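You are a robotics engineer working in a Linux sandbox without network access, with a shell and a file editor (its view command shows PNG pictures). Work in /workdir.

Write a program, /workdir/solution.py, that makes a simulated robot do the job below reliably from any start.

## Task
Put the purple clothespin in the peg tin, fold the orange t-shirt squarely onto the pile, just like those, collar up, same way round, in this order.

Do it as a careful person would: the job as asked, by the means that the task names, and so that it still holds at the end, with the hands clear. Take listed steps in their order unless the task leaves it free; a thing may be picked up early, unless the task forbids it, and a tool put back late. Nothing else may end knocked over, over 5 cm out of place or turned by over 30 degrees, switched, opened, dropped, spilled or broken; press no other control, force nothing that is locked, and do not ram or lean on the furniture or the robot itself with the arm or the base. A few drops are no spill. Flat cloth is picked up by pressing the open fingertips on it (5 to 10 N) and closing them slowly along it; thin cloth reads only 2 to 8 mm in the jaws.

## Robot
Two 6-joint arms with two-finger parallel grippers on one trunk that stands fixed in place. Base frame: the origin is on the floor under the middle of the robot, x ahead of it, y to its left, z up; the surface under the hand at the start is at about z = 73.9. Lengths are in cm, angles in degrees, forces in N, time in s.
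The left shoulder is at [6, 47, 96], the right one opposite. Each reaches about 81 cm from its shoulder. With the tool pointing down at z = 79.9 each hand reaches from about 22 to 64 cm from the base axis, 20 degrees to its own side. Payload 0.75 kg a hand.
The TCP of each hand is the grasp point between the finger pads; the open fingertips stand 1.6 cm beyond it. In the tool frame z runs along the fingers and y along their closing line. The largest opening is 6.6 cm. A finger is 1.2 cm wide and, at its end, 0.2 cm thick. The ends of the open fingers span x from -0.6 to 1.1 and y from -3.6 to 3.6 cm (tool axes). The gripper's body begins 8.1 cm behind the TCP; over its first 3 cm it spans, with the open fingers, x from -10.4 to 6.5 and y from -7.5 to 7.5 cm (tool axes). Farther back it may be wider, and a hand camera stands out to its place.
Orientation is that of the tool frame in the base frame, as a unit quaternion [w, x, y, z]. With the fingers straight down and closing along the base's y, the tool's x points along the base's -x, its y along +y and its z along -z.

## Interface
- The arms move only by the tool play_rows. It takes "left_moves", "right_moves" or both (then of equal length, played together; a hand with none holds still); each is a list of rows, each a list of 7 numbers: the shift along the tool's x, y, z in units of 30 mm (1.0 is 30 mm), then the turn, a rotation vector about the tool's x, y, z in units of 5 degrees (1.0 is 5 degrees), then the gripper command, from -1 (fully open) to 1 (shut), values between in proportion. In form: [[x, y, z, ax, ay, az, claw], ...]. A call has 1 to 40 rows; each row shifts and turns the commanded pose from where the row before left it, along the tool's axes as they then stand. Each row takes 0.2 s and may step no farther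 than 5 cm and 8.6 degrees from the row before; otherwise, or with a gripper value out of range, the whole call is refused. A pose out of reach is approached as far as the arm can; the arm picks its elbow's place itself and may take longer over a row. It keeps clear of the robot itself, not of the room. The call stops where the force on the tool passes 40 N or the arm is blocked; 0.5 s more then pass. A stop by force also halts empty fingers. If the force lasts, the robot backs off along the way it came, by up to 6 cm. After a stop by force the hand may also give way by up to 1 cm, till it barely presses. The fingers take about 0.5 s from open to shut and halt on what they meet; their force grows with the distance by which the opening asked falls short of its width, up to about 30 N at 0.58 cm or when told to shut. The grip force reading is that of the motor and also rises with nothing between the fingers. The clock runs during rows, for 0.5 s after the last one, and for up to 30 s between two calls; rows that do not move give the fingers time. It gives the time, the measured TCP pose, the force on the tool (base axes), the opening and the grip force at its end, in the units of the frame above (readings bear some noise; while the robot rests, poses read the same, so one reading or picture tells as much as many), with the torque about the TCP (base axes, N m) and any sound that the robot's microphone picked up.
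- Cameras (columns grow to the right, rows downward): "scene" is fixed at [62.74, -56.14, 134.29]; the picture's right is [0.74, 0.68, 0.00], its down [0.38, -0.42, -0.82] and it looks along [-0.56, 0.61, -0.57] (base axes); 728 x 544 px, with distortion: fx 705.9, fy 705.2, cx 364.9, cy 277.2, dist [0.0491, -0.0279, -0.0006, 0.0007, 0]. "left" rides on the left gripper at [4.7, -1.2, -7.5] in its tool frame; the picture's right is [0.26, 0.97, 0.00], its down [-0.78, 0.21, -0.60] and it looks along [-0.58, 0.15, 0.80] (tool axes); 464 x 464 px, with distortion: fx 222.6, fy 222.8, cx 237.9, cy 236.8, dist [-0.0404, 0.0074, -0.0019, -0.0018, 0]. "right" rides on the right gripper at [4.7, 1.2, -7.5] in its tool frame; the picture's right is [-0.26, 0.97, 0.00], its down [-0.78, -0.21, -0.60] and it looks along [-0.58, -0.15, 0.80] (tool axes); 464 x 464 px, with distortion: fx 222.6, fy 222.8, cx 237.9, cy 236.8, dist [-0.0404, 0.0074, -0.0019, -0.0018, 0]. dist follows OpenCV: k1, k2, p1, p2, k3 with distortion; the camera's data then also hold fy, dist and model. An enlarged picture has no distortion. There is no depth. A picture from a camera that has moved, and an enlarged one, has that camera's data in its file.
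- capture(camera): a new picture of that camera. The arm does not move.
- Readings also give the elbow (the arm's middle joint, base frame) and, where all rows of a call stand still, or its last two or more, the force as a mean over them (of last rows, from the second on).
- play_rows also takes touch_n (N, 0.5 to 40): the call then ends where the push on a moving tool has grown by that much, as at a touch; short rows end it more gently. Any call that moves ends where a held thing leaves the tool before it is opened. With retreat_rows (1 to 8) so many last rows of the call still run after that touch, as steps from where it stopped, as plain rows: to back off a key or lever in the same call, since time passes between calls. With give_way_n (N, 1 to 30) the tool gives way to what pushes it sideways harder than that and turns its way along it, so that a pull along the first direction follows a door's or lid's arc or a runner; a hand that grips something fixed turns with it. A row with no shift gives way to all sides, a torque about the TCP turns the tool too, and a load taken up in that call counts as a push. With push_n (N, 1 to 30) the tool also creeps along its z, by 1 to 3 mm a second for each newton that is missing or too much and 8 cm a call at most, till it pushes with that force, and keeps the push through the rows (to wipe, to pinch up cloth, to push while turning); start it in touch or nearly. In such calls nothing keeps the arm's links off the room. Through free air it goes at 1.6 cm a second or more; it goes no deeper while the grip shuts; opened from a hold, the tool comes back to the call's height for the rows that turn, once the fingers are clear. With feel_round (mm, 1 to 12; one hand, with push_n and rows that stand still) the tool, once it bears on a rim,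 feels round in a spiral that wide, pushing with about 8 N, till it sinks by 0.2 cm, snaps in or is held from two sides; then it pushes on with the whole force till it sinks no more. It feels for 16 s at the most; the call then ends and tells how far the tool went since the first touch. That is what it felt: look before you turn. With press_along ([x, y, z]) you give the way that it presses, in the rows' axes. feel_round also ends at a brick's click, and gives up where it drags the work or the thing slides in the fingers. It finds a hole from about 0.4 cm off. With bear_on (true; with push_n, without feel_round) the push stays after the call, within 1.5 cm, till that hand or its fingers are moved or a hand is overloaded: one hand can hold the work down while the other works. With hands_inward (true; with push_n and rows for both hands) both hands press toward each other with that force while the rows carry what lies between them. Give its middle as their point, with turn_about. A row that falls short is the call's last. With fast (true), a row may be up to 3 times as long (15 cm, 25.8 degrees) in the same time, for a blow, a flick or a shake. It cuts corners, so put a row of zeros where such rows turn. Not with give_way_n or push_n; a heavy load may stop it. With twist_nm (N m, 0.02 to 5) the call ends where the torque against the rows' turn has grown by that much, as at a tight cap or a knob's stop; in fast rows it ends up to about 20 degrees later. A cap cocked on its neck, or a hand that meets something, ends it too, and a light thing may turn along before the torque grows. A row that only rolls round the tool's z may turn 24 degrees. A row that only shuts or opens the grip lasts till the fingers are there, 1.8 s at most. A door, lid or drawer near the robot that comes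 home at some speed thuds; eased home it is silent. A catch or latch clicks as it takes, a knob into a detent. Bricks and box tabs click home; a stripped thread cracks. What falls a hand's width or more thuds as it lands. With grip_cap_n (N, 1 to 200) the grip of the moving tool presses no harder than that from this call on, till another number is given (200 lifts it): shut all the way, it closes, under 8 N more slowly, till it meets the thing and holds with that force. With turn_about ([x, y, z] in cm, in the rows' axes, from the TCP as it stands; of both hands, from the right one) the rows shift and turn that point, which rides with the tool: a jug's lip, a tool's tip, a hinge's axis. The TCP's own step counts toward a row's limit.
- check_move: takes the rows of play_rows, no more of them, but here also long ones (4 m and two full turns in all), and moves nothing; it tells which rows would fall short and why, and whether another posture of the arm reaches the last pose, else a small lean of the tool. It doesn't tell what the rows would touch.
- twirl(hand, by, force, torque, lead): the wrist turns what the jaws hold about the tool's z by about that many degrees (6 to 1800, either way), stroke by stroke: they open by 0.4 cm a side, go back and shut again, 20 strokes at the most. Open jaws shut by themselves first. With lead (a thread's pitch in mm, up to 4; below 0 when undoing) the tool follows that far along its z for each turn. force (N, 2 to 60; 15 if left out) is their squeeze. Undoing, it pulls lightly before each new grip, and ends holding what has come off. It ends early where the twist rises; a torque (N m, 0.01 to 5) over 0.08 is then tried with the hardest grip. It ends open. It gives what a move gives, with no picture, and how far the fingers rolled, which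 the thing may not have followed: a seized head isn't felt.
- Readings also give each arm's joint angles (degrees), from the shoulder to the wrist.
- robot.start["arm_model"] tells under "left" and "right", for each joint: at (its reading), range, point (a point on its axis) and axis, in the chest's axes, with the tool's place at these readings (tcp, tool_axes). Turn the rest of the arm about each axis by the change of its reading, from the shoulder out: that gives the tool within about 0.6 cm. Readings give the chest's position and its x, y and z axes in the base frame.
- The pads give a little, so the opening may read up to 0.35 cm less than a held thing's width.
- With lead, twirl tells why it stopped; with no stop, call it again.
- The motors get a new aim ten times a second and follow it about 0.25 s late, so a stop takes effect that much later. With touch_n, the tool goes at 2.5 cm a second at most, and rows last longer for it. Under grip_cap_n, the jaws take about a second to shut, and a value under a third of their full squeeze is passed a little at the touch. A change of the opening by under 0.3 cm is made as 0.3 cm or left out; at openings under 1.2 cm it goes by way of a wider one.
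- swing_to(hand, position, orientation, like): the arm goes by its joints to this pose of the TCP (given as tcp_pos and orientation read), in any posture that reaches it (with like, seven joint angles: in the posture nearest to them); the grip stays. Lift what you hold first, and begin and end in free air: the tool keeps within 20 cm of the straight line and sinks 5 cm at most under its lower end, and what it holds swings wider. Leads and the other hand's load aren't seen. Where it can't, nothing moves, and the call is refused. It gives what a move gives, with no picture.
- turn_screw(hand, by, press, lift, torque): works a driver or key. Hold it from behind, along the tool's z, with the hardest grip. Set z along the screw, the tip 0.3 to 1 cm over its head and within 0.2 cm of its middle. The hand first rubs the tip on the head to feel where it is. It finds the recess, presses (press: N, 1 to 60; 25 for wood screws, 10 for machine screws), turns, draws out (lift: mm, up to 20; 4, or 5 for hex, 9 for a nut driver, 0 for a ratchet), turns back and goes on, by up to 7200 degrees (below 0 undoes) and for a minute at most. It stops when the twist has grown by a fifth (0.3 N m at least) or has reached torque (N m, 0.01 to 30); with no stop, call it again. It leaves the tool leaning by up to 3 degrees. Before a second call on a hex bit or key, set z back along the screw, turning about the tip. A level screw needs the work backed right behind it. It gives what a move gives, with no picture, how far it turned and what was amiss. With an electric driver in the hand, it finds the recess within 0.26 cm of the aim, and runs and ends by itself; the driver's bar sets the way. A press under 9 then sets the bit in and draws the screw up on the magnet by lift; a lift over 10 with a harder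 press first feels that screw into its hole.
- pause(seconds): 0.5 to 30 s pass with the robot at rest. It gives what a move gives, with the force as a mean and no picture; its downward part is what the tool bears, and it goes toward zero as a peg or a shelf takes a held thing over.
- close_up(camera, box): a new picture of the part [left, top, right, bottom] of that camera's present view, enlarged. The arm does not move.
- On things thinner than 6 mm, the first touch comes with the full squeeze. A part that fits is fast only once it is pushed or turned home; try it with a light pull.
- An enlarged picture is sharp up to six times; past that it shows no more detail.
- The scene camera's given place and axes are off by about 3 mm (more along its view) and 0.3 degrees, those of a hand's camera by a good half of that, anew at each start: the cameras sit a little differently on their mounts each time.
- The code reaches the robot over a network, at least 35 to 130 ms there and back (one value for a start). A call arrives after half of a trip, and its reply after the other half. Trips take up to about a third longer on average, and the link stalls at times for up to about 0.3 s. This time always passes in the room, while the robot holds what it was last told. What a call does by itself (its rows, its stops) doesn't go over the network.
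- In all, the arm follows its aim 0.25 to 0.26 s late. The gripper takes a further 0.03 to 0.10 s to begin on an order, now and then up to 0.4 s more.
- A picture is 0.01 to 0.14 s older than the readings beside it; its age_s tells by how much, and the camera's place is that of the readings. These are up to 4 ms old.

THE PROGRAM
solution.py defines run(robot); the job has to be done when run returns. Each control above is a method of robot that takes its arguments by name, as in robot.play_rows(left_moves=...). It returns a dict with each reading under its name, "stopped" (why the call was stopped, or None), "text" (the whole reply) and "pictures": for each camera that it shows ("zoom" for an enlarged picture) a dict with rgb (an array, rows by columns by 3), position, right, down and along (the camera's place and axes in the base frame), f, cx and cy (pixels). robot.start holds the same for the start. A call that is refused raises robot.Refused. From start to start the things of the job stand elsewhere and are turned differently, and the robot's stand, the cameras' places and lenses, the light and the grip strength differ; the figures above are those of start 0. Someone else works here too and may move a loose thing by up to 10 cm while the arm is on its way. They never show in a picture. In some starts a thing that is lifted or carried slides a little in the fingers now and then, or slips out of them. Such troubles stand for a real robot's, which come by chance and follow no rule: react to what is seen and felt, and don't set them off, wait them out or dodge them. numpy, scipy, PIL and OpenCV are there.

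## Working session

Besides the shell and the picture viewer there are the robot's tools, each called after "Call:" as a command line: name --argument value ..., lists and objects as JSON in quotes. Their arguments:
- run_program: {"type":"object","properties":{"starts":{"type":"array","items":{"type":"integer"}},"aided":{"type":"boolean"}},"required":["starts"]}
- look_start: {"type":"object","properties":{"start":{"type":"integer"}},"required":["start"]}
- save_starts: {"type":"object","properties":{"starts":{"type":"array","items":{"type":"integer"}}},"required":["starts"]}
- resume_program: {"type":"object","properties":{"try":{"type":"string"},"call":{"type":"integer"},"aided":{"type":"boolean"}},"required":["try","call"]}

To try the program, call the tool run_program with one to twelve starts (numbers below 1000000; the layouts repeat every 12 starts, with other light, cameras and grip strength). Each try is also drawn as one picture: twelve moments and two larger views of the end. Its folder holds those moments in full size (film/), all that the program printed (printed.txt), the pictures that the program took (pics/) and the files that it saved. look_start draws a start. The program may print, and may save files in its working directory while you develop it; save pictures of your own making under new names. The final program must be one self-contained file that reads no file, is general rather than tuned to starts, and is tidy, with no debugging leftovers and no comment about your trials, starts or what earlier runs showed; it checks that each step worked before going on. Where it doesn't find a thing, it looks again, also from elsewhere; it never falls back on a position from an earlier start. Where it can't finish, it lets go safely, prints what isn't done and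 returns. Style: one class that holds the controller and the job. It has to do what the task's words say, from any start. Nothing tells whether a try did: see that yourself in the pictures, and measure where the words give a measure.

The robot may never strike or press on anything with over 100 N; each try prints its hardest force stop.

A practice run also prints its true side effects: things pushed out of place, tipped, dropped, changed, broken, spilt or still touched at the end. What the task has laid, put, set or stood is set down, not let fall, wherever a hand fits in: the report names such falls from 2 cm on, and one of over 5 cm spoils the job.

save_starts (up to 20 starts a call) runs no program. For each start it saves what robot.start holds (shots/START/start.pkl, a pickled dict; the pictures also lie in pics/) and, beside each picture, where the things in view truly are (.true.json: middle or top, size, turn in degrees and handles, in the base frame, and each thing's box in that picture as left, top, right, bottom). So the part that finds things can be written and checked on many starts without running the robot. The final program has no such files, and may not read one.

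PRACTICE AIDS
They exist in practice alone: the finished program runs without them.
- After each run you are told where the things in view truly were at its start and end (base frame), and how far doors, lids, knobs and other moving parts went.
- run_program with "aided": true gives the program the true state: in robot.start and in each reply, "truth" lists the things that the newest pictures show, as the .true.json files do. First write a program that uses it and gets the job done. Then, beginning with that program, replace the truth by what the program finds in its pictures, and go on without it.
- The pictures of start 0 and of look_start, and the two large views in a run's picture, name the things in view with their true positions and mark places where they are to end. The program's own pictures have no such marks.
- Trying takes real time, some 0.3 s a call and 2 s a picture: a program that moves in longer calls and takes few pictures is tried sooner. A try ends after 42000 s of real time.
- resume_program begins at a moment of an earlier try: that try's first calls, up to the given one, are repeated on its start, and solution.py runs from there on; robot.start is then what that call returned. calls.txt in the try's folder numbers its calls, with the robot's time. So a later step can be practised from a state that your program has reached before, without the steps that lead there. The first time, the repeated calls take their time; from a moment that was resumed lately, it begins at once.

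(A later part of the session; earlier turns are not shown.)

```bash
cd /workdir && cat src/d_dev.py src/mk.py src/x_look.py src/x_snap.py src/x_dry.py; cat dev/ed.py; ls dev; ls
```

```text
# ---- development wrapper
import pickle, sys, time, base64, builtins, traceback
np.set_printoptions(suppress=True, precision=1, linewidth=250)
LOG = []; RAW = []
def log(*a): LOG.append(' '.join(' '.join(str(x) for x in a).split()))
def print(*a): log("PRINT", *a); builtins.print(*a)
_fit, _lm = fit, landmark_shift
def slim(v): return {k: (cv2.imencode(".jpg", v[k], [1, 97, cv2.IMWRITE_JPEG_SAMPLING_FACTOR, 0x111111])[1] if k == "rgb" else v[k]) for k in v if k not in ("shirt", "peg", "tin", "pile", "dark", "plain")}
def fit(views, thing, outline, guess, *a):
    r = _fit(views, thing, outline, guess, *a); log("FIT", thing, r[0], f"cov {r[2]:.2f} out {r[3]:.2f}", "guess", np.array(guess, float)[:3])
    RAW.append(("fit", dict(views=[slim(v) for v in views], thing=thing, outline=outline.__name__, guess=guess, args=a, res=r))); return r
def landmark_shift(p, outline, at, *a):
    r = _lm(p, outline, at, *a); log("LM", r[:2]); RAW.append(("lm", dict(p=slim(p), outline=outline, at=at, args=a, res=r))); return r
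class Spy:
    def __init__(s, robot): s.r = robot; s.start = robot.start; s.Refused = robot.Refused; s.n = BASE; s.job = None; s.t0 = time.time(); s.seen = {}
    def __getattr__(s, name):
        def call(**k):
            f = sys._getframe(1); names = []
            while f and f.f_code.co_name != "work": names.append(f.f_code.co_name); f = f.f_back
            names = [n for n in names if n not in ("play", "move", "<listcomp>", "<genexpr>", "go", "view", "picture")]
            r = getattr(s.r, name)(**k); s.n += 1; RAW.append((s.n, {a: b for a, b in r.items() if a != 'pictures'} | ({'pic': slim(r['pictures'][k['camera']])} if name == 'capture' else {})))
            t = f"{s.n} {'<'.join(names[:2])} {k.get('camera', '')} t={r.get('time_s', '')} {r.get('stopped') or ''}"
            if name == "play_rows":
                s.job.reading = r
                for h in SIDE:
                    if h + "_moves" in k:
                        p, R = s.job.pose(h); t += f" | {h[0]} {p} d={p - s.job.ends[h]} l={np.degrees(np.arccos(min(1, -R.apply(UP)[2]))):.0f} F={np.round(r[h + '_force']).astype(int)} g={r[h + '_finger_gap']}/{r[h + '_grasp_force']:.0f}"
                t += "".join(" !! " + x[:5] + x[51:130] for x in r["text"].split("\n") if "out of reach" in x)
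                t += " ".join(x for x in r["text"].split("\n") if "sound" in x.lower() or "heard" in x)
            log(t)
            for x in r.get("truth", []):
                if x["name"] == "orange t-shirt": d = f"mid {x['centre']} own {np.array(x['own_corners'])} neck {x['neck']} top {x['top_z']} Q {np.array(x['corners'])}"
                elif "centre" in x and "yaw" in x: d = f"{x['centre']} {x['yaw']}"
                else: continue
                key = x["name"] + (str(x["foot_top_z"][1] - x["foot_top_z"][0] > 2.25) if "folded" in x["name"] else "")
                if s.seen.get(key) != d: s.seen[key] = d; log("TRUE", x["name"], d)
            return r
        return call
class Dev(Laundry):
    def play(self, paths, **o):
        self.ends = {h: p[-1][0] for h, p in paths.items()}
        return super().play(paths, **o)
    def steps(self):
        def wrap(i, f):
            def go():
                STATES[i] = (self.robot.n, pickle.dumps({k: v for k, v in self.__dict__.items() if k not in ("robot", "ends")} | {"reading": {k: v for k, v in self.reading.items() if k not in ("pictures", "truth", "arm_model")}, "aim": {h: (a[0], a[1].as_quat()) for h, a in self.aim.items()}}))
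                log("STAGE", i, f.__name__, "call", self.robot.n, "table", round(self.table, 2), "squint", *self.squint.values(), f"w={time.time() - self.robot.t0:.0f}"); f()
            return go
        return [(n, wrap(i, f)) for i, (n, f) in enumerate(super().steps())][FIRST:LAST + 1]
STATES = {}
def run(robot):
    spy = Spy(robot); state = STATE and pickle.loads(base64.b64decode(STATE))
    if state: spy.start = state["reading"]
    job = spy.job = Dev(spy)
    if state: job.__dict__.update(state); job.aim = {h: (a[0], Rotation.from_quat(a[1])) for h, a in job.aim.items()}
    try: job.work()
    except Exception: print(traceback.format_exc()[-600:])
    finally:
        open("log.txt", "w").write("\n".join(LOG) + "\n"); pickle.dump(RAW, open("raw.pkl", "wb")); pickle.dump(STATES, open("states.pkl", "wb"))
"""mk.py final | mk.py dev [LAST] | mk.py RUN STAGE [LAST]"""
import sys,pickle,base64,os
a=sys.argv[1:]; S=''.join(open('/workdir/src/'+f).read() for f in('a_head.py','b_ctl.py','c_job.py'))
open('/workdir/src/core.py','w').write(S)
if a[0]!='final':
    S+=open('/workdir/src/d_dev.py').read()
    if a[0]=='dev': S+=f"BASE=0;FIRST=0;LAST={a[1] if a[1:] else 99};STATE=None\n"
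    else:
        n,st=pickle.load(open(f'/workdir/runs/{a[0]}/states.pkl','rb'))[int(a[1])]; print('resume at call',n)
        S+=f"BASE={n};FIRST={a[1]};LAST={a[2] if a[2:] else 99};STATE={base64.b64encode(st)!r}\n"
    if os.environ.get('X'): S+=open('/workdir/src/'+os.environ['X']).read()
open('/workdir/solution.py','w').write(S); compile(S,'s','exec')
def tow(s, hand, way):
    s.robot.capture(camera=hand)
    s.move({hand: way[:7]}, step=2.5)
    s.move({hand: way[7:13]}, step=2.5)
    d = angle_of(s.pile[:2] - SHOULDER["left"][:2]); far = np.linalg.norm(s.pile[:2] - SHOULDER["left"][:2])
    tip = SHOULDER["left"] * LEVEL + min(71, far - 42) * heading(d) + (s.table + 40) * UP
    s.move({"left": [(np.array([38, 30, s.table + 34]), tool(d + 100, 30, d)), (tip, tool(d + 160, 60, d))]}, rest=1)
    for a, b in ((13, 13), (13, 16), (16, 19), (19, 22)):
        if b > a: s.move({hand: way[a:b]}, step=2.5)
        for c in ("left", "right", "scene"): s.robot.capture(camera=c)
Dev.tow = tow
def check_pile(s):
    s.robot.capture(camera="left"); Laundry.check_pile(s); s.robot.capture(camera="left"); s.robot.capture(camera="scene")
Dev.check_pile = check_pile
def move(s, ways, **k):
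    if sys._getframe(1).f_code.co_name not in SNAP: return Laundry.move(s, ways, **k)
    k["rest"] = 0
    for i in range(len(next(iter(ways.values())))):
        r = Laundry.move(s, {h: w[i:i + 1] for h, w in ways.items()}, **k)
        for c in CAMS: s.robot.capture(camera=c)
    return r
Dev.move = move
SNAP = ("carry",); CAMS = ("scene", "right")
Dev.holds = lambda s, *h, **k: True
_sp = Laundry.see_pile
def see_pile(s): s.pile = np.array([48.7, -42.5, -3, 21.4, 18.9])
Dev.see_pile = see_pile
def see_flat(s): s.survey(); s.shirt = np.array([19.9, .7, -1.])
Dev.see_flat_shirt = see_flat
def see_shirt(s, guess, views=None): s.shirt = np.array(guess, float); views or s.survey(); return True
Dev.see_shirt = see_shirt
def see_packet(s, guess, views=None): s.packet = np.array(guess, float); return True
Dev.see_packet = see_packet
def peg(s): s.tin = np.array([25, -35., 0])
Dev.put_peg_away = peg
landmark_shift = lambda *a: np.zeros(3)
def ed(f,*pairs):
    p='/workdir/src/'+f; s=open(p).read()
    for a,b in zip(pairs[::2],pairs[1::2]):
        if isinstance(a,tuple):
            i=s.index(a[0]); j=s.index(a[1],i+1); s=s[:i]+b+s[j:]
        else:
            assert s.count(a)==1,(s.count(a),a); s=s.replace(a,b)
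    open(p,'w').write(s)
base.py
cal.py
col.py
cv.py
e1.py
e2.py
e3.py
ed.py
ev.py
f1.py
f2.py
fake.py
fv.py
lg.sh
mk.sh
mont.py
piles.py
pnp.py
ps.py
pv.py
s2.sh
s3.sh
show.sh
sn.py
st.py
t1.py
top.py
u.py
vis.py
x1.py
x10.py
x11.py
x12.py
x13.py
x2.py
x3.py
x4.py
x5.py
x6.py
x7.py
x8.py
x9.py
dev
pics
runs
shots
solution.py
src
start0
```

```bash
cd /workdir && cat src/x_t.py src/x_chk.py; for f in lg.sh ev.py st.py ps.py fv.py cv.py sn.py u.py fake.py; do echo "=== $f"; cat dev/$f; done; ls runs | tail -30
```

```text
Dev.holds = lambda s, *h, **k: True
_sp = Laundry.see_pile
def see_pile(s): s.pile = np.array([48.7, -42.5, -3, 21.4, 18.9])
Dev.see_pile = see_pile
def see_flat(s): s.survey(); s.shirt = np.array([19.9, .7, -1.])
Dev.see_flat_shirt = see_flat
def see_shirt(s, guess, views=None): s.shirt = np.array(guess, float); views or s.survey(); return True
Dev.see_shirt = see_shirt
def see_packet(s, guess, views=None): s.packet = np.array(guess, float); return True
Dev.see_packet = see_packet
def peg(s): s.tin = np.array([25, -35., 0])
Dev.put_peg_away = peg
landmark_shift = lambda *a: np.zeros(3)
def tow(s, hand, way):
    s.robot.capture(camera=hand)
    s.move({hand: way[:7]}, step=2.5)
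    s.move({hand: way[7:13]}, step=2.5)
    d = angle_of(s.pile[:2] - SHOULDER["left"][:2]); far = np.linalg.norm(s.pile[:2] - SHOULDER["left"][:2])
    tip = SHOULDER["left"] * LEVEL + min(71, far - 42) * heading(d) + (s.table + 40) * UP
    s.move({"left": [(np.array([38, 30, s.table + 34]), tool(d + 100, 30, d)), (tip, tool(d + 160, 60, d))]}, rest=1)
    for a, b in ((13, 13), (13, 16), (16, 19), (19, 22)):
        if b > a: s.move({hand: way[a:b]}, step=2.5)
        for c in ("left", "right", "scene"): s.robot.capture(camera=c)
Dev.tow = tow
def check_pile(s):
    s.robot.capture(camera="left"); Laundry.check_pile(s); s.robot.capture(camera="left"); s.robot.capture(camera="scene")
Dev.check_pile = check_pile
def probe(s):
    s.park("left", "right")
    def ok(h, tip, turn):
        t = s.robot.check_move(**{h + "_moves": s.rows(h, [(np.array([34, tip[1], 85.]), turn, 0), (tip, turn, 0)])})["text"]
        return "short" not in t or "none" in t.lower() and "meet" not in t, t
    print(ok("right", np.array([30, 5, 76.]), tool()))
    for z in (0, 1.5):
        print("hem", z, [(x, next((l for l in range(0, 45, 3) if "meet" not in ok("right", np.array([x, 5, 73. + z]), tool(0, l, 180))[1]), None)) for x in (20, 21.5, 23, 24.5)])
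    print("half", [(x, next((l for l in range(-24, 45, 4) if "meet" not in ok("left", np.array([x, 7, 74.5]), leaned(tool(52, 32, -128), l, 142))[1]), None)) for x in (19, 20.5, 22, 23.5)])
Dev.put_peg_away = probe
=== lg.sh
#!/bin/bash
# lg.sh RUN FROMSTAGE TOSTAGE [T]
awk -v a=$2 -v b=$3 '/^STAGE/{s=$2} s>=a&&s<=b' /workdir/runs/$1/log.txt | grep -v " t=$" | { if [ -z "$4" ]; then grep -v "^TRUE"; else sed 's/ Q \[.*//'; fi; } | sed 's/\[ /[/g; s/\. / /g; s/\.\]/]/g; s/-0 /0 /g; s/<[a-z_]*//' | cut -c1-230
=== ev.py
"""ev.py RUNNO : final views + truth in the pile's frame"""
import sys; sys.path[:0]=['/workdir/dev','/workdir/src']
from fv import *
import glob,os,re
np.set_printoptions(suppress=True,precision=1,linewidth=200)
def runs(no): return sorted((os.path.basename(d) for n in no.split(',') for d in glob.glob(f'/workdir/runs/{n}_*')),key=lambda r:(r[:3],int(r.split('start')[1])))
def tr(v,name):
    c=[t for t in v.get('truth',[]) if t['name'].startswith(name) and 'centre' in t]
    return max(c,key=lambda t:t['centre'][2]) if c else None
def loc(P,pile):
    th=pile['yaw']+90; d=np.array(P,float)-pile['centre']
    return np.stack([d@core.heading(th),d@core.heading(th+90),np.array(P)[...,2]-pile['foot_top_z'][1]],-1)
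def aligned(v,pose,z,px=400,half=17):
    a,b=np.mgrid[half:-half:px*1j,half:-half:px*1j]
    X=core.placed(pose,np.dstack([a,b]))+[0,0,z]
    return core.sample(v,v['rgb'],X)
if __name__=='__main__':
    T=[]
    for r in runs(sys.argv[1]):
        W=raw(r); R=[v for k,v in W if isinstance(k,int)]; F=[f for k,f in W if k=='fit']
        s=[tr(v,'orange') for v in R if tr(v,'orange')]; p=[tr(v,'folded') for v in R if tr(v,'folded')]
        if s and p:
            s=s[-1];p=p[-1]; Q=loc(s['corners'],p); Q=Q[np.argsort(np.arctan2(Q[:,1],Q[:,0]))]
            print(r[4:],'mid',loc(s['centre'],p),'neck',loc(s['neck'],p)[:2],'top',round(s['top_z']-p['foot_top_z'][1],1),'Q',*Q[:,:2])
        im=aligned(dec(F[-1]['views'][-1]),F[-1]['guess'],np.mean(F[-1]['args'][1])); cv2.putText(im,r,(3,14),0,.5,(0,0,255)); T.append(im)
    sheet(T,4)
=== st.py
"""st.py RUNNO STAGES : last fit of each stage, + truth of sleeve/hem corners in the neck's frame"""
from ev import *
def stage_items(r):
    S=pickle.load(open(f'/workdir/runs/{r}/states.pkl','rb')); b={k:v[0] for k,v in S.items()}; out={}; n=0
    for k,v in raw(r):
        if isinstance(k,int): n=k
        out.setdefault(max(s for s in b if b[s]<n or s==min(b)),[]).append((k,v))
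    return out
if __name__=='__main__':
    T=[]; stages=list(map(int,sys.argv[2].split(',')))
    for r in runs(sys.argv[1]):
        I=stage_items(r); line=r[9:]
        for s in range(2,7):
            if s not in I: continue
            F=[v for k,v in I[s] if k=='fit']; R=[tr(v,'orange') for k,v in I[s] if isinstance(k,int) and tr(v,'orange')]
            if not F: continue
            x=F[-1]['res'][0]
            if s in stages: T.append(tile(F[-1],f'{r[9:]} s{s}',px=266 if len(stages)>1 else 400))
            if s==2: line+=f' yaw {x[2]:.0f} w {x[4:6]} {x[7:9]}'
            if s==3: line+=f' size {x[3:5]}'
            if R and s!=4:
                d=np.array(R[-1]['own_corners'])-R[-1]['neck']; L=np.c_[d@core.heading(x[2]),d@core.heading(x[2]+90)]
                line+=f' |{s} '+' '.join(f'{a:.0f},{b:.0f}' for a,b in L)
        print(line)
    sheet(T,6 if len(stages)>1 else 4)
=== ps.py
from ev import *
for r in runs(sys.argv[1]):
    L=open(f'/workdir/runs/{r}/log.txt').read().split('\n'); o=r[9:]; prev=''
    for l in L:
        if l.startswith('STAGE'): o+=' |'+l.split()[1]
        elif l.startswith('PRINT'): o+=' '+l[:80]
        elif l[:1].isdigit() and 'g=' in l:
            name=l.split()[1].split('<')[0]; g=[(float(a),int(b)) for a,b in re.findall(r'g=([\d.]+)/(-?\d+)',l)]
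            if name in('pinch','scoop','pick_peg') and min(g)[0]<1.5 and prev!=name+'c': o+=' '+','.join(f'{a:.2f}'[1 if a<1 else 0:]+(f'/{b}' if b<20 else '') for a,b in g); name+='c'
            if name=='slide' and prev=='press': o+=' S'
            if 'stopped' in l: o+=f' STOP{l.split()[0]}({name} '+l.split('stopped')[1][:52]+')'
            if '!!' in l: o+=f' !!{l.split()[0]}{name}'
            prev=name
    print(o)
=== fv.py
"""fv.py RUN[:i,j..] ... : ortho mosaics of the fits"""
import sys; sys.path[:0]=['/workdir/dev','/workdir/src']
from u import *
from top import sheet
import core
def raw(run): return pickle.load(open(f'/workdir/runs/{run}/raw.pkl','rb'))
def dec(v): return {**v,'rgb':cv2.imdecode(v['rgb'],1)}
def tile(f,label='',half=None,px=400,cam=None):
    out=getattr(core,f['outline'])(f['res'][0]); c=(out.max(0)+out.min(0))/2
    half=half or max((out.max(0)-out.min(0))[:2])/2+6; s=px/2/half; z=np.mean(f['args'][1])
    box=(c[0]-half,c[0]+half,c[1]-half,c[1]+half)
    V=[dec(v) for v in f['views']]
    ims=[ortho(v,z,*box,s=s) for v in V]
    if len(ims)==3:
        if cam is not None: im=ims[cam]
        else:
            sc=[((i[...,0].astype(int)-i[...,2])>50).sum() for i in ims]; im=ims[int(np.argmax(sc))]
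    else: im=ims[0]
    im=grid(im,box[1],box[3],s)
    P=np.c_[(box[3]-out[:,1])*s,(box[1]-out[:,0])*s].round().astype(np.int32)
    cv2.polylines(im,[P],True,(0,0,255),1); cv2.putText(im,label,(30,im.shape[0]-5),0,.45,(0,0,255))
    return im
if __name__=='__main__':
    T=[]
    for a in sys.argv[1:]:
        run,_,w=a.partition(':'); F=[f for k,f in raw(run) if k=='fit' and f['thing']!='tin']
        for i in (map(int,w.split(',')) if w else range(len(F))): T.append(tile(F[i],f'{run} {i}'))
    sheet(T,4)
=== cv.py
"""cv.py [H] RUN:call,call ... : captured pictures by call number"""
import sys; sys.path[:0]=['/workdir/dev','/workdir/src']
from fv import *
a=sys.argv[1:]; H=int(a.pop(0)) if a[0].isdigit() else 400
rows=[[]];w=0
for x in a:
    run,_,c=x.partition(':'); R={k:v for k,v in raw(run) if isinstance(k,int)}
    for n in map(int,c.split(',')):
        i=dec(R[n]['pic'])['rgb']; i=cv2.resize(i,(int(i.shape[1]*H/i.shape[0]),H),interpolation=cv2.INTER_AREA)
        cv2.putText(i,f'{run} {n}',(3,14),0,.5,(0,0,255),1)
        if w+i.shape[1]>1610: rows.append([]);w=0
        rows[-1].append(i);w+=i.shape[1]
R=[np.hstack(r) for r in rows]; W=max(r.shape[1] for r in R)
save('a',np.vstack([np.pad(r,((0,0),(0,W-r.shape[1]),(0,0))) for r in R]))
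=== sn.py
"""sn.py RUN CAM x y z half [tag] [px]: crops of all captures of a camera round a world point"""
from ev import *
run,cam=sys.argv[1:3]; c=np.array(list(map(float,sys.argv[3:6]))); half=float(sys.argv[6]); tag=sys.argv[7] if sys.argv[7:] else ''; px=int(sys.argv[8]) if sys.argv[8:] else 320
L={int(l.split()[0]):l for l in open(f'/workdir/runs/{run}/log.txt') if l[0].isdigit()}; T=[]
for k,v in raw(run):
    if isinstance(k,int) and 'pic' in v and f' {cam} ' in L[k] and re.search(tag,L[k]):
        p=dec(v['pic']); i=p['rgb']
        if half:
            q=proj(p,c); r=half*p['f']/np.linalg.norm(c-p['position']); s=px/2/r
            i=cv2.warpAffine(i,np.array([[s,0,px/2-s*q[0]],[0,s,px/2-s*q[1]]]),(px,px),flags=cv2.INTER_CUBIC)
        else: i=cv2.resize(i,(px*i.shape[1]//i.shape[0],px),interpolation=cv2.INTER_AREA)
        cv2.putText(i,str(k),(3,14),0,.5,(0,0,255)); T.append(i)
        t=tr(v,'orange')
        if t: print(k,*np.array(t['own_corners']),t['neck'],t['top_z'])
sheet(T,1600//px)
=== u.py
import cv2,numpy as np,json,pickle
def K(p): return np.array([[p['f'],0,p['cx']],[0,p.get('fy',p['f']),p['cy']],[0,0,1.]])
def Rm(p): return np.array([p['right'],p['down'],p['along']],float)
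def dist(p): return np.array(p.get('dist',[0]*5),float)
def proj(p,X):
    X=np.asarray(X,float); sh=X.shape[:-1]
    c=(X.reshape(-1,3)-np.array(p['position']))@Rm(p).T
    z=np.maximum(c[:,2],1e-3); x=c[:,0]/z;y=c[:,1]/z
    k1,k2,p1,p2,k3=dist(p); r=np.minimum(x*x+y*y,3)
    s=1+k1*r+k2*r*r+k3*r**3
    u=x*s+2*p1*x*y+p2*(r+2*x*x); v=y*s+p1*(r+2*y*y)+2*p2*x*y
    o=np.stack([p['f']*u+p['cx'],p.get('fy',p['f'])*v+p['cy']],-1)
    o[(c[:,2]<1e-3)|(r>=3)]=-1e4
    return o.reshape(*sh,2)
def rays(p,uv):
    n=cv2.undistortPoints(np.asarray(uv,float).reshape(-1,1,2),K(p),dist(p)).reshape(-1,2)
    return np.c_[n,np.ones(len(n))]@Rm(p)
def back(p,uv,z):
    d=rays(p,uv);o=np.array(p['position'])
    return o+d*((z-o[2])/d[:,2])[:,None]
def ortho(p,z,x0=5,x1=95,y0=-80,y1=70,s=8):
    xs=x1-np.arange(int((x1-x0)*s))/s; ys=y1-np.arange(int((y1-y0)*s))/s
    X,Y=np.meshgrid(xs,ys,indexing='ij')
    uv=proj(p,np.stack([X,Y,np.full_like(X,z)],-1)).astype(np.float32)
    return cv2.remap(p['rgb'],uv[...,0],uv[...,1],cv2.INTER_LINEAR)
def grid(im,x1=95,y1=70,s=8,step=10):
    im=im.copy()
    for x in range(-20,130,step):
        r=int(round((x1-x)*s)); 
        if 0<=r<im.shape[0]:
            im[r,::4]=(255,255,0); cv2.putText(im,str(x),(2,r-2),0,.4,(255,255,0))
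    for y in range(-100,100,step):
        c=int(round((y1-y)*s))
        if 0<=c<im.shape[1]:
            im[::4,c]=(255,255,0); cv2.putText(im,str(y),(c+2,10),0,.4,(255,255,0))
    return im
def load(path):
    p=json.load(open(path[:-4]+'.json')); p['rgb']=cv2.imread(path)[...,::-1].copy(); return p
def save(n,im): cv2.imwrite('/workdir/pics/'+n+'.png',np.ascontiguousarray(im[...,::-1]) if im.ndim==3 else im)
def start(s): return pickle.load(open(f'/workdir/shots/{s}/start.pkl','rb'))
def truth(s,c='scene'): return json.load(open(f'/workdir/shots/{s}/pics/000_{c}.true.json'))['things']
=== fake.py
import sys,pickle,numpy as np
sys.path.insert(0,'/workdir'); sys.path.insert(0,'/workdir/dev')
from u import start,truth
from scipy.spatial.transform import Rotation as Rot
class Fake:
    class Refused(Exception): pass
    def __init__(s,n):
        s.start=start(n); s.start['truth']=truth(n); s.r={k:v for k,v in s.start.items() if k!='pictures'}; s.r['stopped']=None; s.r['text']=''
    def play_rows(s,**k):
        s.r=dict(s.r)
        for h in('left','right'):
            if h+'_moves' in k:
                q=s.r[h+'_orientation'];R=Rot.from_quat(q[1:]+q[:1]);p=np.array(s.r[h+'_tcp_pos'])
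                assert len(k[h+'_moves'])<=40
                for w in k[h+'_moves']:
                    w=np.array(w); assert np.linalg.norm(w[:3])*3<=5 and np.linalg.norm(w[3:6])*5<=8.6,w
                    p=p+R.apply(w[:3]*3);R=R*Rot.from_rotvec(np.radians(w[3:6]*5))
                q=list(R.as_quat());s.r[h+'_orientation']=q[3:]+q[:3];s.r[h+'_tcp_pos']=list(p);s.r[h+'_finger_gap']=max(.3,3.3*(1-w[6]));s.r[h+'_force']=[0,0,k.get('push_n',0)]
        return s.r
    def pause(s,**k): return s.r
    def capture(s,camera): return dict(text='',pictures={camera:s.start['pictures'][camera]})
    def close_up(s,camera,box): return dict(text='',pictures={'zoom':s.start['pictures'][camera]})
if __name__=='__main__':
    import os; os.chdir('/tmp'); import solution
    for n in sys.argv[1:]: solution.run(Fake(int(n)))
016_start8
017_start7
018_start7
019_start7
020_start7
021_start7
022_start7
023_start7
024_start7
025_start0
025_start1
025_start2
025_start3
025_start5
025_start7
026_start0
026_start1
026_start10
026_start11
026_start2
026_start3
026_start4
026_start5
026_start6
026_start7
026_start8
026_start9
027_start9
028_start9
029_start7
```

View /workdir/start0/pics/000_scene.png

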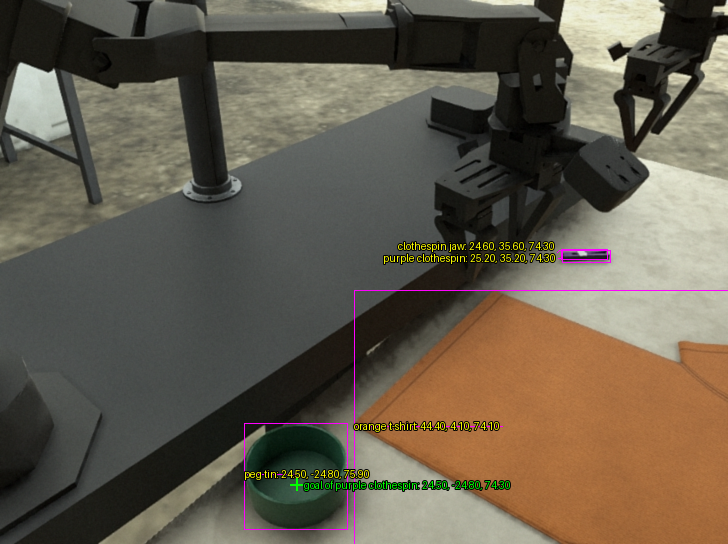

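```bash
cd /workdir && ls runs/028_start9 runs/028_start9/* | head -40; dev/lg.sh 028_start9 3 3 T | cut -c1-260
```

```text
runs/028_start9/calls.txt
runs/028_start9/film.png
runs/028_start9/log.txt
runs/028_start9/printed.txt
runs/028_start9/raw.pkl
runs/028_start9/solution.py
runs/028_start9/states.pkl

runs/028_start9:
calls.txt
film
film.png
log.txt
pics
printed.txt
raw.pkl
solution.py
states.pkl

runs/028_start9/film:
00_158s.png
01_158s.png
02_167s.png
03_180s.png
04_186s.png
05_187s.png
06_189s.png
07_190s.png
08_191s.png
09_194s.png
10_199s.png
11_199s.png

runs/028_start9/pics:
162_scene.json
162_scene.png
171_left.json
171_left.png
172_right.json
172_right.png
STAGE 3 fold_in_half call 136 table 74.28 squint [0.2 -1.5 1.5] [-0.1 2.6 -3 ] w=0
137 slide t=160.8 | r [40.5 -0.2 77.3] d=[0 0 1.2] l=2 F=[-2 -2 0] g=1.28/0
TRUE purple clothespin [31.0, -35.1, 74.9] 176.0
TRUE orange t-shirt mid [43.6, 0.1, 74.7] own [[21.9 -3.1 75.7] [20.6 -0.3 75.8] [54.7 -5.8 76.4] [54.6 8.1 75.2]] neck [63.6, 1.7, 74.2] top 76.5
TRUE peg tin [31.1, -35.1, 76.1] -87.0
TRUE folded child t-shirt [53.8, -43.8, 75.0] -103.0
TRUE folded child t-shirt [54.0, -44.1, 77.2] -100.0
138 press t=162.4 | r [40.6 0 76 ] d=[0.1 0.2 -1.1] l=3 F=[1 0 0] g=1.28/0
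139 press t=163.7 | r [40.6 -0.1 75 ] d=[0 0.2 -0.5] l=2 F=[-1 -2 1] g=1.28/0
140 press t=164.9 | r [40.6 0 74.5] d=[0.1 0.2 -0.1] l=3 F=[-2 -2 5] g=1.28/0
TRUE orange t-shirt mid [43.6, 0.1, 74.7] own [[21.8 -3.1 75.7] [20.6 -0.3 75.8] [54.7 -5.8 76.4] [54.6 8.1 75.2]] neck [63.6, 1.7, 74.2] top 76.5
141 slide t=166.3 | r [37.6 -2.6 74.5] d=[0.7 0.3 0.5] l=3 F=[3 4 7] g=1.28/0
TRUE orange t-shirt mid [40.9, -1.8, 74.7] own [[19.5 -3.9 75.7] [18.7 -0.5 75.8] [52 -7.8 76.4] [51.4 6.1 75.2]] neck [60.6, 0.1, 74.2] top 76.6
142 rise t=167.5 | r [36.6 -3.4 81.7] d=[-0.3 -0.6 -1.6] l=1 F=[-1 0 -2] g=1.28/0
TRUE orange t-shirt mid [40.6, -2.0, 74.7] own [[19.2 -4.1 75.7] [18.4 -0.6 75.8] [51.7 -8 76.4] [51.1 5.8 75.2]] neck [60.3, -0.2, 74.2] top 76.6
143 survey t=169.5 | l [37 18.9 99.3] d=[0 -0.1 0 ] l=1 F=[2 -2 1] g=6.6/0 | r [37 -19 99.4] d=[0 0 0.2] l=1 F=[2 2 1] g=6.6/0
FIT shirt [16.3 -4.5 5.2 -1 7.7 8.6 1 9.6 8.4] cov 0.80 out 0.00 guess [18.2 -3.9 5.2]
147 pinch t=175.6 | l [57.5 6.4 78.3] d=[-0.1 0.2 0.8] l=33 F=[-3 3 2] g=6.01/0 | r [58.5 -8 78.1] d=[-0.2 -0.1 0.6] l=33 F=[-3 -3 1] g=6.01/0
LM [0.8 0.6]
LM [1 0.6]
150 pinch t=177.1 | l [57.8 6.3 76.2] d=[-0.5 -0.5 0.1] l=33 F=[-4 2 2] g=4.0/0 | r [59.5 -7.4 76.2] d=[-0.2 -0.1 0.1] l=33 F=[-5 -3 1] g=4.0/0
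151 settle t=178.2 | l [58.3 6.8 76.2] d=[-0.4 -0.5 0.1] l=33 F=[-4 2 1] g=4.0/0
152 press t=179.8 | l [58.3 6.8 74.7] d=[-0.4 -0.5 -1.3] l=33 F=[-3 2 0] g=4.0/0 | r [59.5 -7.2 75.1] d=[-0.3 0.1 -1 ] l=33 F=[-3 -2 3] g=3.98/0
TRUE orange t-shirt mid [40.6, -2.0, 74.7] own [[19.2 -4.1 75.7] [18.4 -0.6 75.8] [51.7 -8 76.3] [51.1 5.8 75.2]] neck [60.3, -0.2, 74.2] top 76.6
153 press t=181.0 | l [58.5 6.8 74.4] d=[-0.1 -0.3 0.3] l=33 F=[-7 6 7] g=3.98/0 | r [59.5 -7.2 75 ] d=[0 0 0.6] l=33 F=[-8 -7 10] g=3.94/0
TRUE orange t-shirt mid [40.6, -2.0, 74.7] own [[19.2 -4.1 75.7] [18.4 -0.6 75.8] [51.7 -8 76.3] [51.1 5.8 75.1]] neck [60.3, -0.2, 74.2] top 76.6
LM [-0.1 0 ]
LM [-0.1 0.1]
156 pinch t=183.4 | l [58.8 6.6 74.2] d=[0.2 -0.5 0.5] l=34 F=[-4 3 7] g=0.26/24 | r [59.7 -7 74.9] d=[0.2 0.2 0.4] l=34 F=[-5 -3 7] g=0.24/23
TRUE orange t-shirt mid [41.4, -1.6, 74.7] own [[19.4 -4.4 75.7] [18.3 -1.1 75.8] [53.5 -7.3 75.8] [52.6 6.1 74.8]] neck [60.7, 0.0, 74.2] top 76.5
157 pinch t=184.8 | l [58.3 6.7 74.5] d=[-0.5 0.1 -2.1] l=32 F=[1 0 -2] g=0.26/24 | r [59 -7.1 75 ] d=[-0.8 -0.1 -2.3] l=32 F=[0 0 0] g=0.24/24
TRUE orange t-shirt mid [41.3, -1.6, 74.7] own [[19.4 -4.4 75.7] [18.3 -1.1 75.8] [53.4 -7.3 75.8] [52.5 6 74.9]] neck [60.3, -0.1, 74.4] top 76.5
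158 carry t=186.1 | l [56.3 5.9 77.9] d=[-0.3 -0.2 -0.2] l=31 F=[3 -3 -2] g=0.26/24 | r [57.2 -7.6 78.6] d=[-0.6 0.1 -0.1] l=31 F=[4 3 -2] g=0.24/23
TRUE orange t-shirt mid [40.9, -1.9, 75.0] own [[19.4 -4.4 75.7] [18.3 -1.1 75.8] [52.5 -7.9 75.9] [52.3 5.5 74.7]] neck [58.5, -0.7, 77.9] top 79.1
TRUE orange t-shirt mid [40.9, -1.9, 75.0] own [[19.4 -4.4 75.7] [18.3 -1.1 75.8] [52.5 -7.9 75.9] [52.3 5.5 74.8]] neck [58.5, -0.7, 77.9] top 79.2
160 carry t=187.2 | l [52.4 5.4 80.1] d=[-0.1 -0.3 0 ] l=32 F=[2 -3 -3] g=0.26/24 | r [53.3 -7.7 80.9] d=[-0.5 0.3 0.1] l=32 F=[4 2 -1] g=0.24/24
TRUE orange t-shirt mid [40.3, -2.0, 75.3] own [[19.4 -4.4 75.7] [18.3 -1.1 75.8] [51.4 -8.1 76.8] [51.8 5.1 76 ]] neck [54.8, -1.1, 79.9] top 81.6
TRUE orange t-shirt mid [40.3, -2.0, 75.3] own [[19.4 -4.4 75.7] [18.3 -1.1 75.8] [51.4 -8.1 76.8] [51.7 5.1 76 ]] neck [54.7, -1.1, 79.9] top 81.6
162 carry t=188.5 | l [46.7 5.1 80.2] d=[0.2 -0.1 0.1] l=32 F=[3 -2 0] g=0.24/24 | r [47.6 -8.5 81 ] d=[-0.2 0.2 0.3] l=32 F=[3 3 -1] g=0.24/25
TRUE orange t-shirt mid [39.2, -2.1, 75.5] own [[19.4 -4.4 75.7] [18.3 -1 75.8] [47.3 -8.6 76.9] [47.2 4.5 77.3]] neck [48.9, -1.6, 80.6] top 82.5
TRUE orange t-shirt mid [39.2, -2.1, 75.5] own [[19.4 -4.4 75.7] [18.3 -1 75.8] [47.2 -8.6 76.9] [47.2 4.5 77.3]] neck [48.9, -1.6, 80.6] top 82.5
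164 carry t=189.9 | l [40.7 4.6 80.4] d=[0.1 -0.1 0.3] l=32 F=[2 -2 -2] g=0.24/24 | r [41.6 -9.1 81.2] d=[-0.2 0 0.5] l=33 F=[2 2 -2] g=0.24/24
TRUE orange t-shirt mid [37.5, -2.3, 75.7] own [[19.4 -4.4 75.7] [18.3 -1 75.8] [42.2 -9 76.2] [41.7 4.2 76.7]] neck [42.9, -2.1, 81.1] top 83.1
TRUE orange t-shirt mid [37.5, -2.3, 75.7] own [[19.4 -4.4 75.7] [18.3 -1 75.8] [42.2 -9 76.2] [41.6 4.2 76.6]] neck [42.8, -2.1, 81.2] top 83.1
166 carry t=191.2 | l [34.6 4 80.5] d=[0 -0.1 0.4] l=33 F=[3 -2 -1] g=0.24/24 | r [35.7 -9.6 81.1] d=[-0.2 0.1 0.4] l=33 F=[2 2 -1] g=0.24/24
TRUE orange t-shirt mid [35.5, -2.4, 75.8] own [[19.4 -4.4 75.7] [18.3 -1 75.8] [37.1 -8.7 75.7] [36.6 3.6 76.4]] neck [36.7, -2.6, 81.2] top 83.1
TRUE orange t-shirt mid [35.5, -2.4, 75.8] own [[19.4 -4.4 75.7] [18.3 -1 75.8] [37.1 -8.7 75.7] [36.6 3.6 76.4]] neck [36.7, -2.6, 81.2] top 83.1
168 carry t=192.5 | l [28.8 3.6 80.3] d=[0.1 0 0.2] l=33 F=[2 -2 -1] g=0.24/24 | r [29.9 -10.1 81.1] d=[0 0.1 0.4] l=34 F=[1 2 -1] g=0.24/23
TRUE orange t-shirt mid [33.1, -2.6, 75.8] own [[19.4 -4.5 75.7] [18.3 -1 75.8] [32.8 -8.7 75.4] [31.9 3.1 76.5]] neck [30.6, -3.0, 81.2] top 83.2
TRUE orange t-shirt mid [33.0, -2.6, 75.8] own [[19.4 -4.5 75.7] [18.3 -1 75.8] [32.7 -8.7 75.4] [31.8 3.1 76.4]] neck [30.5, -3.0, 81.2] top 83.2
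170 carry t=193.8 | l [22.9 2.9 79.3] d=[0.2 -0.1 0.2] l=37 F=[2 -2 -2] g=0.24/24 | r [23.9 -10.7 80.1] d=[0 0.1 0.3] l=38 F=[2 2 -2] g=0.24/24
TRUE orange t-shirt mid [30.4, -2.8, 75.7] own [[19.1 -4.7 75.7] [18.2 -1 75.8] [29.6 -8.8 75.1] [27.3 2.8 76 ]] neck [24.7, -3.3, 79.5] top 81.7
TRUE orange t-shirt mid [30.4, -2.8, 75.7] own [[19.1 -4.7 75.7] [18.2 -1 75.8] [29.6 -8.8 75.1] [27.3 2.8 76 ]] neck [24.8, -3.3, 79.5] top 81.7
172 rise t=195.0 | l [22.7 3.3 83.2] d=[0 0.3 -0.1] l=37 F=[-1 0 -2] g=0.24/24 | r [23.6 -11 83.2] d=[-0.3 -0.2 0 ] l=37 F=[0 0 -1] g=0.24/24
TRUE orange t-shirt mid [29.4, -2.9, 76.4] own [[19.1 -4.7 75.7] [18.2 -1 75.8] [26.5 -8.6 75.4] [25.6 2.2 78.5]] neck [23.4, -3.5, 84.3] top 85.4
173 survey t=198.2 | l [36.5 18.9 98.9] d=[-0.5 -0.1 -0.3] l=1 F=[0 -1 -2] g=6.6/0 | r [36.6 -19.2 99.5] d=[-0.4 -0.2 0.2] l=1 F=[-2 -2 -1] g=6.6/0
TRUE orange t-shirt mid [29.2, -3.0, 75.4] own [[19.2 -4.5 75.6] [18.2 -1.1 75.7] [26.4 -8.6 75 ] [24.9 1.9 75.6]] neck [18.9, -4.6, 75.8] top 78.0
FIT shirt [27.6 -2.8 187.6 21.1 18 ] cov 0.64 out 0.00 guess [32.3 -3.1 185.2]
```

```bash
cd /workdir/dev && python3 ev.py 026 && cp ../pics/a.png ../pics/b.png && python3 st.py 026 2,3 && python3 ps.py 026
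```

```text
start0 mid [0.8 0.2 1.3] neck [11.8 -0.9] top 4.8 Q [ -7.9 -10. ] [  8.7 -10.6] [10.6 10.8] [-6.8 11.2]
start1 mid [-1.   1.7  1.4] neck [9.5 0.2] top 3.9 Q [-11.   -6.3] [ 8.6 -8.6] [ 9.5 11.5] [-10.8  10.1]
start2 mid [-1.5  2.5  1.4] neck [8.4 1.6] top 4.9 Q [-11.4  -6.1] [ 7.7 -7. ] [ 6.9 13.7] [-11.2  10.1]
start3 mid [-1.1  0.6  1.4] neck [ 9.7 -0.7] top 4.3 Q [-11.2  -7.1] [ 8.5 -9.7] [9.5 9.6] [-10.2   9.7]
start4 mid [-0.1  2.3  1.2] neck [10.1  2. ] top 4.1 Q [-9.7 -6. ] [ 9.5 -8. ] [ 9.4 12.3] [-9.7 11.5]
start5 mid [-1.9  2.9  1.5] neck [8. 2.] top 6.2 Q [-10.9  -5. ] [ 6.4 -8.5] [ 8.1 12. ] [-10.9  11.2]
start6 mid [-0.5  1.3  1.6] neck [9.9 2.3] top 4.4 Q [-9.4 -8.1] [10.2 -4.7] [ 9.4 10.3] [-11.    8.3]
start7 mid [0.5 0.9 1.4] neck [11.1  1.6] top 4.9 Q [-8.9 -8.5] [11.  -8.2] [ 8.9 12.6] [-9.8  8.1]
start8 mid [-0.6  1.9  1.4] neck [9.3 0.3] top 5.3 Q [-10.6  -5.5] [ 9.2 -7.8] [10.4  8.4] [-9.9 10.6]
start9 mid [-0.5  2.5  1. ] neck [9.7 1.6] top 4.6 Q [-10.2  -6.6] [ 9.6 -6.9] [ 5.9 14.3] [-1.9 18.1]
start10 mid [0.  0.8 1.5] neck [10.  -0.9] top 4.5 Q [-10.5  -7.5] [10.3 -8.5] [ 9.4 12.2] [-9.7  8.8]
start11 mid [-0.7  1.2  1.3] neck [10.3  1.2] top 4.1 Q [-10.8  -6.5] [ 9.1 -8.8] [ 9.5 10.2] [-10.2  10.6]
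0 yaw 1 w [15.5 17.3] [8.8 8.2] |2 -43,-15 -42,3 -10,-8 -9,-25 size [20.2 24. ] |3 -3,13 -4,-5 -8,-6 -18,10 |6 -1,12 -3,-4 -7,-6 -17,13
1 yaw 1 w [7. 9.] [7.3 9.4] |2 -42,-1 -41,4 -7,-6 -7,6 size [20.7 17.9] |3 -5,1 -6,0 -4,-7 -4,4 |6 -3,3 -6,3 -4,-6 -4,8
2 yaw -0 w [6.5 8.7] [8.7 9. ] |2 -42,1 -42,2 -8,-6 -7,8 size [20.7 18.6] |3 -4,-0 -4,-1 -5,-6 -7,7 |6 -2,2 -3,0 -3,-4 -7,10
3 yaw 1 w [7.6 8.6] [ 7.5 10. ] |2 -43,-1 -42,1 -7,-5 -8,7 size [20.8 18.6] |3 -4,0 -5,-1 -5,-8 -7,4 |6 -3,3 -5,1 -5,-7 -6,7
4 yaw -0 w [7.9 8.9] [7.4 9.2] |2 -43,-1 -42,2 -8,-7 -9,6 size [20.2 17.8] |3 -1,1 -3,-1 -9,-10 -7,2 |6 0,5 -2,0 -9,-9 -6,4
5 yaw 1 w [6.1 9.1] [8.1 9.1] |2 -41,1 -42,3 -8,-6 -7,5 size [19.3 17.9] |3 -2,-0 -2,-0 -9,-2 -8,6 |6 -1,2 -2,0 -8,-3 -7,8
6 yaw 2 w [8.5 7.8] [7.4 8.7] |2 -43,-1 -42,2 -8,-6 -10,7 size [20.7 17.5] |3 -3,1 -4,-2 -7,-9 -8,5 |6 -1,2 -3,-1 -7,-8 -7,6
7 yaw 2 w [8.2 7.3] [8.1 8.4] |2 -43,-3 -42,2 -9,-6 -10,6 size [20.1 19.5] |3 -2,3 -3,-1 -6,-9 -8,9 |6 -2,3 -4,-1 -8,-9 -12,12
8 yaw -0 w [7.8 6.5] [8.2 9.1] |2 -43,-1 -41,0 -8,-7 -10,6 size [21.1 18.1] |3 -4,2 -6,1 -5,-9 -10,12 |6 -2,5 -4,2 -7,-7 -9,12
9 yaw 5 w [7.7 8.6] [9. 9.] |2 -42,-1 -43,2 -10,-7 -8,7 size [20.  18.6] |3 -3,2 -2,-1 -6,-8 -9,11 |6 -0,4 -1,-3 -6,-9 -12,15
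10 yaw 3 w [7.5 9.4] [8.  8.5] |2 -43,0 -42,4 -9,-7 -9,8 size [21.3 18.5] |3 -5,1 -6,-1 -6,-7 -10,2 |6 -2,5 -5,-0 -5,-6 -7,5
11 yaw -0 w [7.6 8.8] [8.8 9. ] |2 -41,-1 -41,4 -8,-6 -8,6 size [19.6 18.8] |3 -2,-0 -3,-1 -9,-3 -6,-0 |6 -2,1 -3,-0 -9,-4 -6,1
0 |0 1.22/14 !!25put_peg_away !!31rise !!32rise 1.19/14 |1 S .18,.18 STOP111(lay_side_over  in row 16 (left hand): the held thing left the tool) |2 .18,.25 STOP133(settle  in row 2 (left hand): the arm was blocked (arm near) |3 .32,.18 |4 .29 |5 1.01 |6
1 |0 1.22/12 1.22/12 |1 S .20,.17 |2 .20,.00 .34 !!137lay_side_over STOP138(settle  in row 2 (left hand): the arm was blocked (arm near) |3 .27,.41/12 |4 .31 |5 .92 |6
2 |0 1.22/13 1.23/13 |1 S .00,.18 .35/9 |2 .19,.22 !!132lay_side_over !!133settle !!134settle |3 .28,.33 |4 .40/6 |5 .87/17 |6
3 |0 1.26/14 1.26/14 |1 S .22,.22 |2 .17,.45/6 !!123lay_side_over STOP124(settle  in row 2 (left hand): the arm was blocked (arm near) |3 .31,.34 |4 .31 |5 .87 |6
4 |0 1.27/16 1.25/13 |1 S .21,.16 |2 .18,.36 STOP124(settle  in row 2 (left hand): the arm was blocked (arm near) !!126rise |3 .23,.26 |4 .34 |5 .94 |6
5 |0 1.30/15 !!25put_peg_away !!27settle !!31rise !!32rise 1.22/12 |1 S .00,.14 .32 |2 .18,.32 !!136lay_side_over !!139rise |3 S .29,.22 !!171carry !!172settle !!173settle !!174let_go |4 .40 |5 .83 |6
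6 |0 1.18/14 1.18/14 |1 S .20,.20 |2 .18,.28 STOP125(settle  in row 2 (left hand): the arm was blocked (arm near) |3 .26,.28 |4 .32 |5 .92 |6
7 |0 1.19/14 1.20/14 |1 S .20,.23 |2 .23,.49/8 !!127lay_side_over !!128settle !!129settle !!130let_go !!131rise |3 .26,.30 |4 .30 |5 .84 |6
8 |0 1.24/16 !!27put_peg_away !!32rise !!33rise 1.27/16 |1 S .27,.00 .20 |2 .21,.45/4 !!139lay_side_over !!142rise |3 .29,.00 .18 |4 .32 |5 .76 |6
9 |0 1.19/13 1.23/14 |1 S .24,.22 |2 .20,.44/4 !!128lay_side_over !!129settle STOP130(settle  in row 1 (left hand): the arm was blocked (arm near) !!132rise |3 S .24,.24 !!166let_go |4 .33 |5 1.01 |6
10 |0 1.29/14 1.27/15 1.31/14 |1 S .23,.23 |2 .19,.23 !!166lay_side_over !!167settle STOP168(settle  in row 2 (left hand): the arm was blocked (arm near) !!170rise |3 S .29,.32 |4 .30 |5 1.08 |6
11 |0 1.19/13 1.26/11 |1 S .22,.18 |2 .18,.43/10 !!132lay_side_over !!133settle !!134settle !!136rise |3 S .22,.34 !!169let_go |4 .30 |5 .94 |6
```

```bash
cd /workdir && diff <(sed -n '/def lay_collar_over/,/def fold_in_half/p' runs/028_start9/solution.py) <(sed -n '/def lay_collar_over/,/def fold_in_half/p' src/c_job.py); tail -25 runs/028_start9/solution.py | cut -c1-200
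```

```text
28,30c28,29
<         carry((41, 4, 0), (37, 6, .2), (31, 6, .4), (25, 6, .55), (19, 6, .7, -5), (13, 6, .85, -10), (7, 5, 1, -20))
<         return np.r_[placed(shirt, (16, 0))[:2], yaw + 180, PILE_LENGTH, 18.3]
<         if 0:
---
>         if not carry((41.5, 5, 0), (40, 14, .2), (38, 23, .4), (31, 23, .55), (24, 20.5, .7, -5),
>                      (19, 16, .85, -10), (15.5, 9, 1, -10)):
            def go():
                STATES[i] = (self.robot.n, pickle.dumps({k: v for k, v in self.__dict__.items() if k not in ("robot", "ends")} | {"reading": {k: v for k, v in self.reading.items() if k not in ("pictur
                log("STAGE", i, f.__name__, "call", self.robot.n, "table", round(self.table, 2), "squint", *self.squint.values(), f"w={time.time() - self.robot.t0:.0f}"); f()
            return go
        return [(n, wrap(i, f)) for i, (n, f) in enumerate(super().steps())][FIRST:LAST + 1]
STATES = {}
def run(robot):
    spy = Spy(robot); state = STATE and pickle.loads(base64.b64decode(STATE))
    if state: spy.start = state["reading"]
    job = spy.job = Dev(spy)
    if state: job.__dict__.update(state); job.aim = {h: (a[0], Rotation.from_quat(a[1])) for h, a in job.aim.items()}
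    try: job.work()
    except Exception: print(traceback.format_exc()[-600:])
    finally:
        open("log.txt", "w").write("\n".join(LOG) + "\n"); pickle.dump(RAW, open("raw.pkl", "wb")); pickle.dump(STATES, open("states.pkl", "wb"))
BASE=136;FIRST=3;LAST=3;STATE=b'gASV+AoAAAAAAAB9lCiMB3JlYWRpbmeUfZQojAdzdG9wcGVklE6MBHRleHSUWEEDAAB0aW1lX3M6IDE1OC4xCmxlZnRfdGNwX3BvczogWzM2LjkzLCAxOC45LCAxMDAuOTNdCmxlZnRfb3JpZW50YXRpb246IFswLjAwNCwg
def move(s, ways, **k):
    if sys._getframe(1).f_code.co_name not in SNAP: return Laundry.move(s, ways, **k)
    k["rest"] = 0
    for i in range(len(next(iter(ways.values())))):
        r = Laundry.move(s, {h: w[i:i + 1] for h, w in ways.items()}, **k)
        for c in CAMS: s.robot.capture(camera=c)
    return r
Dev.move = move
SNAP = ("carry",); CAMS = ("scene",)
```

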